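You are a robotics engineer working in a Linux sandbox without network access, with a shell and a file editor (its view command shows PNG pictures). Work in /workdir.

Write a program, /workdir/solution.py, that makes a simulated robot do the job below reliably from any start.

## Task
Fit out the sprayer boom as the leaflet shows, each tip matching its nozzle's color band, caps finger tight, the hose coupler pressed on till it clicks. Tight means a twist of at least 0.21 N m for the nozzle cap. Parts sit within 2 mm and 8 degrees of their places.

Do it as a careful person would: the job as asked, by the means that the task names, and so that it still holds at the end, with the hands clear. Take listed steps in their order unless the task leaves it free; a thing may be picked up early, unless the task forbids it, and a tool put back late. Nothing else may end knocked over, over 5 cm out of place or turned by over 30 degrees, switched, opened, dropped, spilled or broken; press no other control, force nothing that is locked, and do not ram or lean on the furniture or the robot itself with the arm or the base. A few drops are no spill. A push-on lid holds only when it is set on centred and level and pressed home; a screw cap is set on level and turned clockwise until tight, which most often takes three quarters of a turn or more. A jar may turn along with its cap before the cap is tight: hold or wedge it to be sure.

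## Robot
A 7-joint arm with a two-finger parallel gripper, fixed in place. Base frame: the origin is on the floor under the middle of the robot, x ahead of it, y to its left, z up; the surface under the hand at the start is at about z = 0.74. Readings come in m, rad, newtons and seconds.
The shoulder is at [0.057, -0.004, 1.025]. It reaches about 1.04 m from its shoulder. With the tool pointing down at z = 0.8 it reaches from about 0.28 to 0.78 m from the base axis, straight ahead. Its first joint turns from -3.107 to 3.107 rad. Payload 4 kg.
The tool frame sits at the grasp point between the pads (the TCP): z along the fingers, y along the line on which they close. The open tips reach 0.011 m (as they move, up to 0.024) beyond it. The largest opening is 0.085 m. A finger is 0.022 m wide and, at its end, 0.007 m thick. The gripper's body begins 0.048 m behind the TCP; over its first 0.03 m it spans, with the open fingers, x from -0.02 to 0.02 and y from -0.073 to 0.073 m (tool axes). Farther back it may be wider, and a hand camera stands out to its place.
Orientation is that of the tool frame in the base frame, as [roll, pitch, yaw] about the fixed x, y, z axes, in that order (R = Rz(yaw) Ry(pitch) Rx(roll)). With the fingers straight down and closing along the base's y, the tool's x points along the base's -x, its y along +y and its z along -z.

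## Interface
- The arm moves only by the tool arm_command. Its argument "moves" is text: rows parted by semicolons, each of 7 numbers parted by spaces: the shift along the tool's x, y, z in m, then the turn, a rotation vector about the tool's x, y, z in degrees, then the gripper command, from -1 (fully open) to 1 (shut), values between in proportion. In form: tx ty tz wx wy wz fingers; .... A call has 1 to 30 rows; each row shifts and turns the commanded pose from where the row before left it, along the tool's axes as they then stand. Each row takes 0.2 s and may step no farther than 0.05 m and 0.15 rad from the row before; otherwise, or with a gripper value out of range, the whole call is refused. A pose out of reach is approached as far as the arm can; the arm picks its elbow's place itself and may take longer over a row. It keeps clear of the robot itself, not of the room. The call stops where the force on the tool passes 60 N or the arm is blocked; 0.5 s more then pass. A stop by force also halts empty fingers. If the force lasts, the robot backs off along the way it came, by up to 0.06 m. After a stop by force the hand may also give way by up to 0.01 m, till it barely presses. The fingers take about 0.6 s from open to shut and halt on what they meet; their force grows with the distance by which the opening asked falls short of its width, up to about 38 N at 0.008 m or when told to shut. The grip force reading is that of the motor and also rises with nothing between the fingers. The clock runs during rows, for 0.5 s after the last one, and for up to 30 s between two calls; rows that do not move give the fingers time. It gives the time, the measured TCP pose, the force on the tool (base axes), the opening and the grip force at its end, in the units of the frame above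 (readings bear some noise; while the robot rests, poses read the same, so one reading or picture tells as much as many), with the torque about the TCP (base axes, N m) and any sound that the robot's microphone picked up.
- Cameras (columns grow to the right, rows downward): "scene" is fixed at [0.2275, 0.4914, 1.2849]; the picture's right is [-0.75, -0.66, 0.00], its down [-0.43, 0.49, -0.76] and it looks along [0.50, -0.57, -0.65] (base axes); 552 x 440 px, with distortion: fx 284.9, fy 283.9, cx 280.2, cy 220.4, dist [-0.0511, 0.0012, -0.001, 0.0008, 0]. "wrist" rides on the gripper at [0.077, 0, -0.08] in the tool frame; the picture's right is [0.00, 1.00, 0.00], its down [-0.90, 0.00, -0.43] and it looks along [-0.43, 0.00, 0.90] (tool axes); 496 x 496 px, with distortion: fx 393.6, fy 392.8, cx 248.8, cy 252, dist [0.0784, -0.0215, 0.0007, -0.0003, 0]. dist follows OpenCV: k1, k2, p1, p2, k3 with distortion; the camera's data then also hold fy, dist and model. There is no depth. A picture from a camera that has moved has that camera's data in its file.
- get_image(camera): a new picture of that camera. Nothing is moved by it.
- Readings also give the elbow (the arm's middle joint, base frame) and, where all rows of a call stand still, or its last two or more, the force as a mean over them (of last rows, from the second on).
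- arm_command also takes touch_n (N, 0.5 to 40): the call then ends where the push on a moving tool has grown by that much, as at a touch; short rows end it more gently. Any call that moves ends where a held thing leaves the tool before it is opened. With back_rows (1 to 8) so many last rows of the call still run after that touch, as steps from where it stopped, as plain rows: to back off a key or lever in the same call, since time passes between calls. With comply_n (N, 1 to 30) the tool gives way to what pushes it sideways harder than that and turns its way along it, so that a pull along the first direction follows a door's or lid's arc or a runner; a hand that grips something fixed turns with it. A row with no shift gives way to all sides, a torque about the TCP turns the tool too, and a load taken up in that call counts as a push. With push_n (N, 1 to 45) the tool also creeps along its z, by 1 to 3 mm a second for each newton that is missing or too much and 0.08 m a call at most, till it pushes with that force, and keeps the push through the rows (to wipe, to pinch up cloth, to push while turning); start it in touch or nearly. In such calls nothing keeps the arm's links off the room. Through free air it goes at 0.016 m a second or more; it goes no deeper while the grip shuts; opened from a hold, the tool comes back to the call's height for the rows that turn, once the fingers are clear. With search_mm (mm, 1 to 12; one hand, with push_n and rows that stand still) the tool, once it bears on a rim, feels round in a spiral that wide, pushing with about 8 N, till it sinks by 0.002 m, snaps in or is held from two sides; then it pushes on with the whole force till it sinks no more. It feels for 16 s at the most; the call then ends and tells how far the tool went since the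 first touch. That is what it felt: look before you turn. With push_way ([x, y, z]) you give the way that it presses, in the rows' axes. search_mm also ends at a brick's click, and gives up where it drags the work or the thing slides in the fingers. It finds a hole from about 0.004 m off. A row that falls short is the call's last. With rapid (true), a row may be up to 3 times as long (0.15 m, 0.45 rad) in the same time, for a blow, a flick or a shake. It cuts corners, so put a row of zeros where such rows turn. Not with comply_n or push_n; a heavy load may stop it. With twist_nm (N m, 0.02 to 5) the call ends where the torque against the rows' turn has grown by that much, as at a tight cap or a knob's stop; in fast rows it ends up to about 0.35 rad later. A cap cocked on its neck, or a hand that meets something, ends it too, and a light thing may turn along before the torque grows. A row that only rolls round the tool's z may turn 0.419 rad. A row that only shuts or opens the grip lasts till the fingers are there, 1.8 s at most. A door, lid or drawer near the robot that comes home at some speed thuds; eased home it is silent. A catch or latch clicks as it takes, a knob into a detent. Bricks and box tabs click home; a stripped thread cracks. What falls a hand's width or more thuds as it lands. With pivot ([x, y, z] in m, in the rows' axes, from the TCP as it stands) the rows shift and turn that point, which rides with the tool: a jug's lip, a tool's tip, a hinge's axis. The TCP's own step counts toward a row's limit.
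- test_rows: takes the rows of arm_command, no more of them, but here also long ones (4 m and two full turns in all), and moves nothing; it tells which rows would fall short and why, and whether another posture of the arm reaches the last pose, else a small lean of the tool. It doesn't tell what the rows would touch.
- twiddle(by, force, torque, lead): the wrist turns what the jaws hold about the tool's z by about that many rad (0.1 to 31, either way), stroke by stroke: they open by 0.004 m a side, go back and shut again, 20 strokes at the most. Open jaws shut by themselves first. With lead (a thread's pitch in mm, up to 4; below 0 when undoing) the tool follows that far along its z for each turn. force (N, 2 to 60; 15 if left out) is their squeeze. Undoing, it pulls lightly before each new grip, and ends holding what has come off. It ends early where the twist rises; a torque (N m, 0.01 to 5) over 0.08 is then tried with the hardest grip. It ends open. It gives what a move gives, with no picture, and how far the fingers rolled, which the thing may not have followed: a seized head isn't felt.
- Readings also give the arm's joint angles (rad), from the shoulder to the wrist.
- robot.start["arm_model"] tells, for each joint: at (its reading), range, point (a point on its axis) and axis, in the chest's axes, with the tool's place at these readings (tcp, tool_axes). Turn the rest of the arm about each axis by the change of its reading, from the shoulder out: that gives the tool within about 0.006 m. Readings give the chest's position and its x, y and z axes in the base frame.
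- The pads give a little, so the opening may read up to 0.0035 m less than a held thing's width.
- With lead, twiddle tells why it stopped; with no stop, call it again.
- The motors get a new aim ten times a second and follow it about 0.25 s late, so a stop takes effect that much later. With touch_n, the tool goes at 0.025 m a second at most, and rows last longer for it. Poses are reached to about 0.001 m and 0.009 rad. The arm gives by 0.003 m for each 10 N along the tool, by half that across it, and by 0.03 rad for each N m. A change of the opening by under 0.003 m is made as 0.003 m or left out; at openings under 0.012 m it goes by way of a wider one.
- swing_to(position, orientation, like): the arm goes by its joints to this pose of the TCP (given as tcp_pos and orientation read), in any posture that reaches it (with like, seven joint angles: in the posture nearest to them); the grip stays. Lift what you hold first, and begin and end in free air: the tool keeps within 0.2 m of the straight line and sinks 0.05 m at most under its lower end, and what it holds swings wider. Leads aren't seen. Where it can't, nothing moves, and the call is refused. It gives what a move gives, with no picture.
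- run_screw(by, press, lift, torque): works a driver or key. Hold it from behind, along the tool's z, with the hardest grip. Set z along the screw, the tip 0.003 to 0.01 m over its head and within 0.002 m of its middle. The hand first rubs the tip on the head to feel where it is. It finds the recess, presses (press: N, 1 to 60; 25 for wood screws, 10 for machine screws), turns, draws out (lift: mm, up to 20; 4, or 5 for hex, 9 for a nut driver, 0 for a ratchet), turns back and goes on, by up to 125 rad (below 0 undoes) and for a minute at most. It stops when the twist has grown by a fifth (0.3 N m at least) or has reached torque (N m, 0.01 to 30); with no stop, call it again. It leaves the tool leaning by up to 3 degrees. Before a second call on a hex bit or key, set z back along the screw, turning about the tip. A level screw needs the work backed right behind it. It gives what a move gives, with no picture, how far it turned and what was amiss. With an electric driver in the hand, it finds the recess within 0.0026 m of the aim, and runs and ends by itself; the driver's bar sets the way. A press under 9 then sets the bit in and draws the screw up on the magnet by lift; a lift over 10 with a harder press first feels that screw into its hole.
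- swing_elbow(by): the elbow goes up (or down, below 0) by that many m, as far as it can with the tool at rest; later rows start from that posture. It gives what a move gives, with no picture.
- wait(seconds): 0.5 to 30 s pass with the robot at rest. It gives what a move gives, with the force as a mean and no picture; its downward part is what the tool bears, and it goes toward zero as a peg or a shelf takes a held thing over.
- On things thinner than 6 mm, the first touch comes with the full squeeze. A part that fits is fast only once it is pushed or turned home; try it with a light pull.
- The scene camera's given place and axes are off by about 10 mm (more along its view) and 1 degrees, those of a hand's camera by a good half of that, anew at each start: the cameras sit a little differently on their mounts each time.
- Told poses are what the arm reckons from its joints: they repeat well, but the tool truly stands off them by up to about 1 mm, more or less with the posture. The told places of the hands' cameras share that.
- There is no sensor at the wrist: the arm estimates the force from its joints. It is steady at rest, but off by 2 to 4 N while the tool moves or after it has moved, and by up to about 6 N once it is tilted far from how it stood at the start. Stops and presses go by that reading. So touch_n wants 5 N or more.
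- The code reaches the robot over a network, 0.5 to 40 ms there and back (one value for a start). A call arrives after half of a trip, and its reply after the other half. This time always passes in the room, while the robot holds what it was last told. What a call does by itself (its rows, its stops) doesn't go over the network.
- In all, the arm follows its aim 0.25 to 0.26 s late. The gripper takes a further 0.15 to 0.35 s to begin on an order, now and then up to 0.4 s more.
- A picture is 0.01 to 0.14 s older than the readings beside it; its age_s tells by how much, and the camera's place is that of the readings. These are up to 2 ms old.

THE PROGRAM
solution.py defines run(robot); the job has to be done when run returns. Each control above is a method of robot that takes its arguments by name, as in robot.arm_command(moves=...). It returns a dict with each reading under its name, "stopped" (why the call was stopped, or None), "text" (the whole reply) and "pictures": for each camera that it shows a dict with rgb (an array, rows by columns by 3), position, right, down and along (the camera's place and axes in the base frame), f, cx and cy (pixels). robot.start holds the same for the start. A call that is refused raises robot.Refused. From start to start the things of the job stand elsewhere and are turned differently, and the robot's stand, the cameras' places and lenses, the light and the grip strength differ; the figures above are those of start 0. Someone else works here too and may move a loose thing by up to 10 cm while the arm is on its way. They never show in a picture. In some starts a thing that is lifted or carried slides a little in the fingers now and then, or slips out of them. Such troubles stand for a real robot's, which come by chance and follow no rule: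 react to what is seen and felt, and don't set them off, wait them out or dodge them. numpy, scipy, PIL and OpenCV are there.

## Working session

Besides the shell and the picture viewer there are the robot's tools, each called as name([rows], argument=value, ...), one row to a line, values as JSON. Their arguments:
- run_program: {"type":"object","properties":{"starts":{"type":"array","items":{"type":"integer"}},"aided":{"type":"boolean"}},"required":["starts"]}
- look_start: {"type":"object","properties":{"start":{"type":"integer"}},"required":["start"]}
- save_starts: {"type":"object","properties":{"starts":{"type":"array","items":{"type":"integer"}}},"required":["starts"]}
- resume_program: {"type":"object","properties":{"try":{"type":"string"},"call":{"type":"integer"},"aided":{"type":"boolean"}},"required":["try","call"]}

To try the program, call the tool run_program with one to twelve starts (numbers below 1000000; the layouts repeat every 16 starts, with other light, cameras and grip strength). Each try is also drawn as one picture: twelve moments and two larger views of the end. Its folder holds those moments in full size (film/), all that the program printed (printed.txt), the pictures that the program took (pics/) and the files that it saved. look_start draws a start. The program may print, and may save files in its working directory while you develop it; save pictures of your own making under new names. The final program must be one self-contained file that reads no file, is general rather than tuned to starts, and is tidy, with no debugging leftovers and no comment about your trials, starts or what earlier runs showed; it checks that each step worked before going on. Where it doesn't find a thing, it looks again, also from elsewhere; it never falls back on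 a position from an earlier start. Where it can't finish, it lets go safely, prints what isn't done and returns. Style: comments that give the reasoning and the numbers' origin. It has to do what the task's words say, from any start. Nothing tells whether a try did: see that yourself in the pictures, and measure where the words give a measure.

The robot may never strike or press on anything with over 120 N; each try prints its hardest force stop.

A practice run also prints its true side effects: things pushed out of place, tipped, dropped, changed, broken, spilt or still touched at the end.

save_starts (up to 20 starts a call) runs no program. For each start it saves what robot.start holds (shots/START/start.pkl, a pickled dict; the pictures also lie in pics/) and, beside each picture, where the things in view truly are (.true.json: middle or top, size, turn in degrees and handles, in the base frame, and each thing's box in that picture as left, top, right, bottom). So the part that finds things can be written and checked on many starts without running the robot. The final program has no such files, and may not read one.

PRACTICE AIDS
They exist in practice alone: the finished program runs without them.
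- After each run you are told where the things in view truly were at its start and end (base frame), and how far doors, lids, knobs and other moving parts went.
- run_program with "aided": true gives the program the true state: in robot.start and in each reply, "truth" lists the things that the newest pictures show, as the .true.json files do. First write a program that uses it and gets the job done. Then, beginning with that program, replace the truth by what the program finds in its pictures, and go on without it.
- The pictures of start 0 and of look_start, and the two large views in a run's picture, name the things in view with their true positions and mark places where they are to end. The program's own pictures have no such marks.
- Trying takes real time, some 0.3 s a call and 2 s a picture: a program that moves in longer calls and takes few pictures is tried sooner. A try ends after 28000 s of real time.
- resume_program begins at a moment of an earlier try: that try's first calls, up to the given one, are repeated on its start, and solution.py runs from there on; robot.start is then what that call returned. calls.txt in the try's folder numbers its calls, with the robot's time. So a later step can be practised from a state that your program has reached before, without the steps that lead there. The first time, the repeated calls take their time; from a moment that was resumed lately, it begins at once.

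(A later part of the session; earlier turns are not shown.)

View /workdir/v/ends094.png

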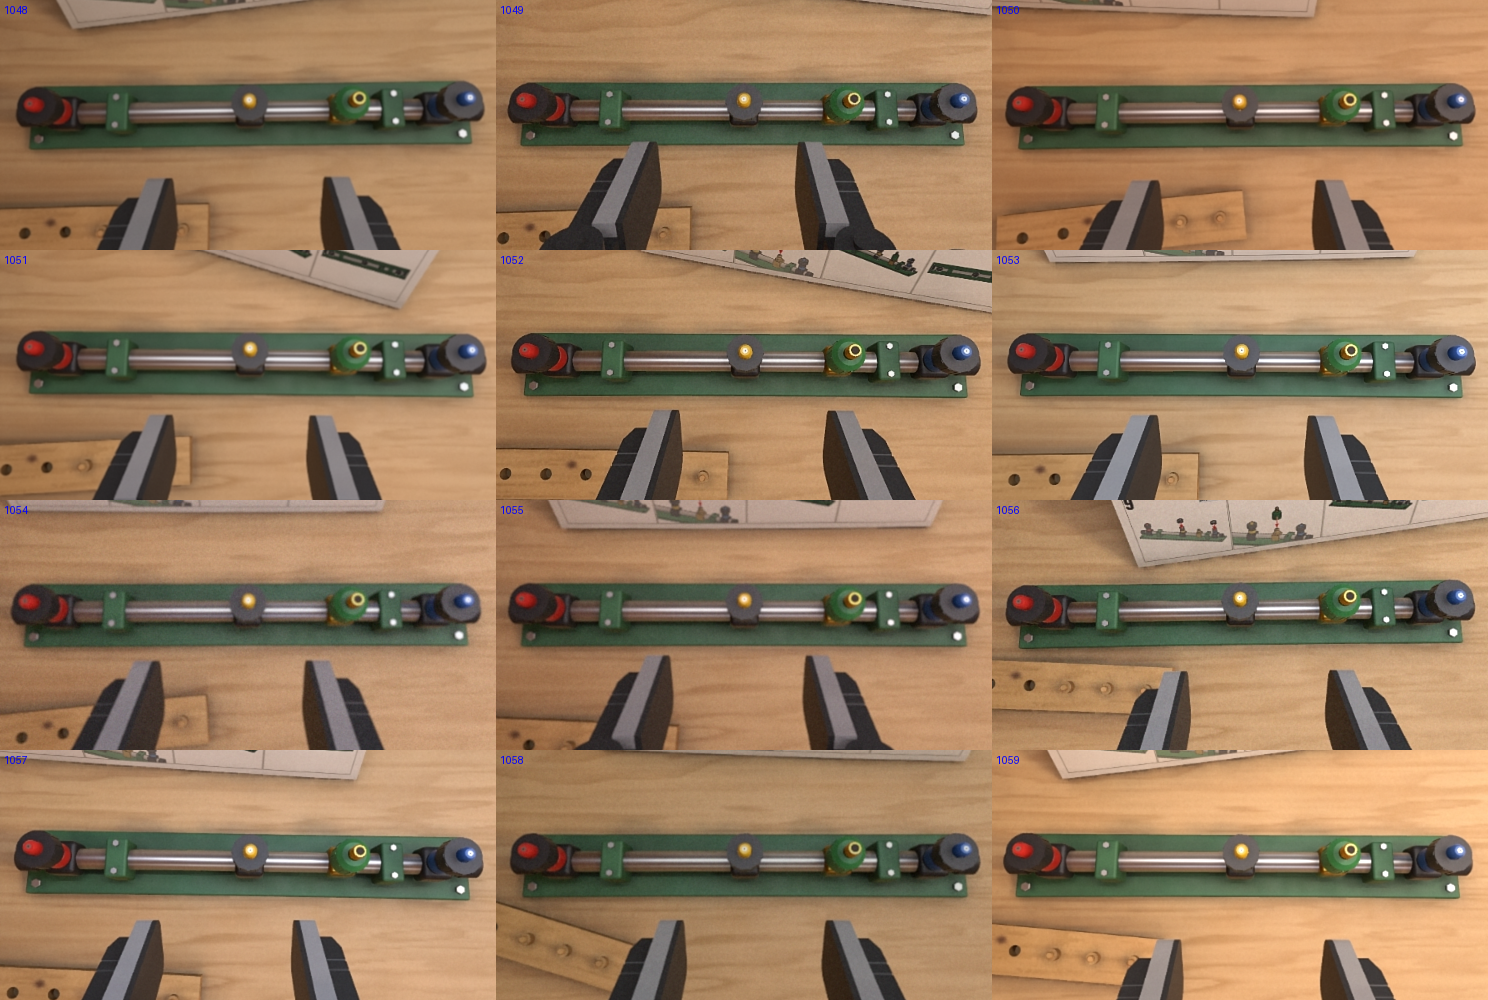

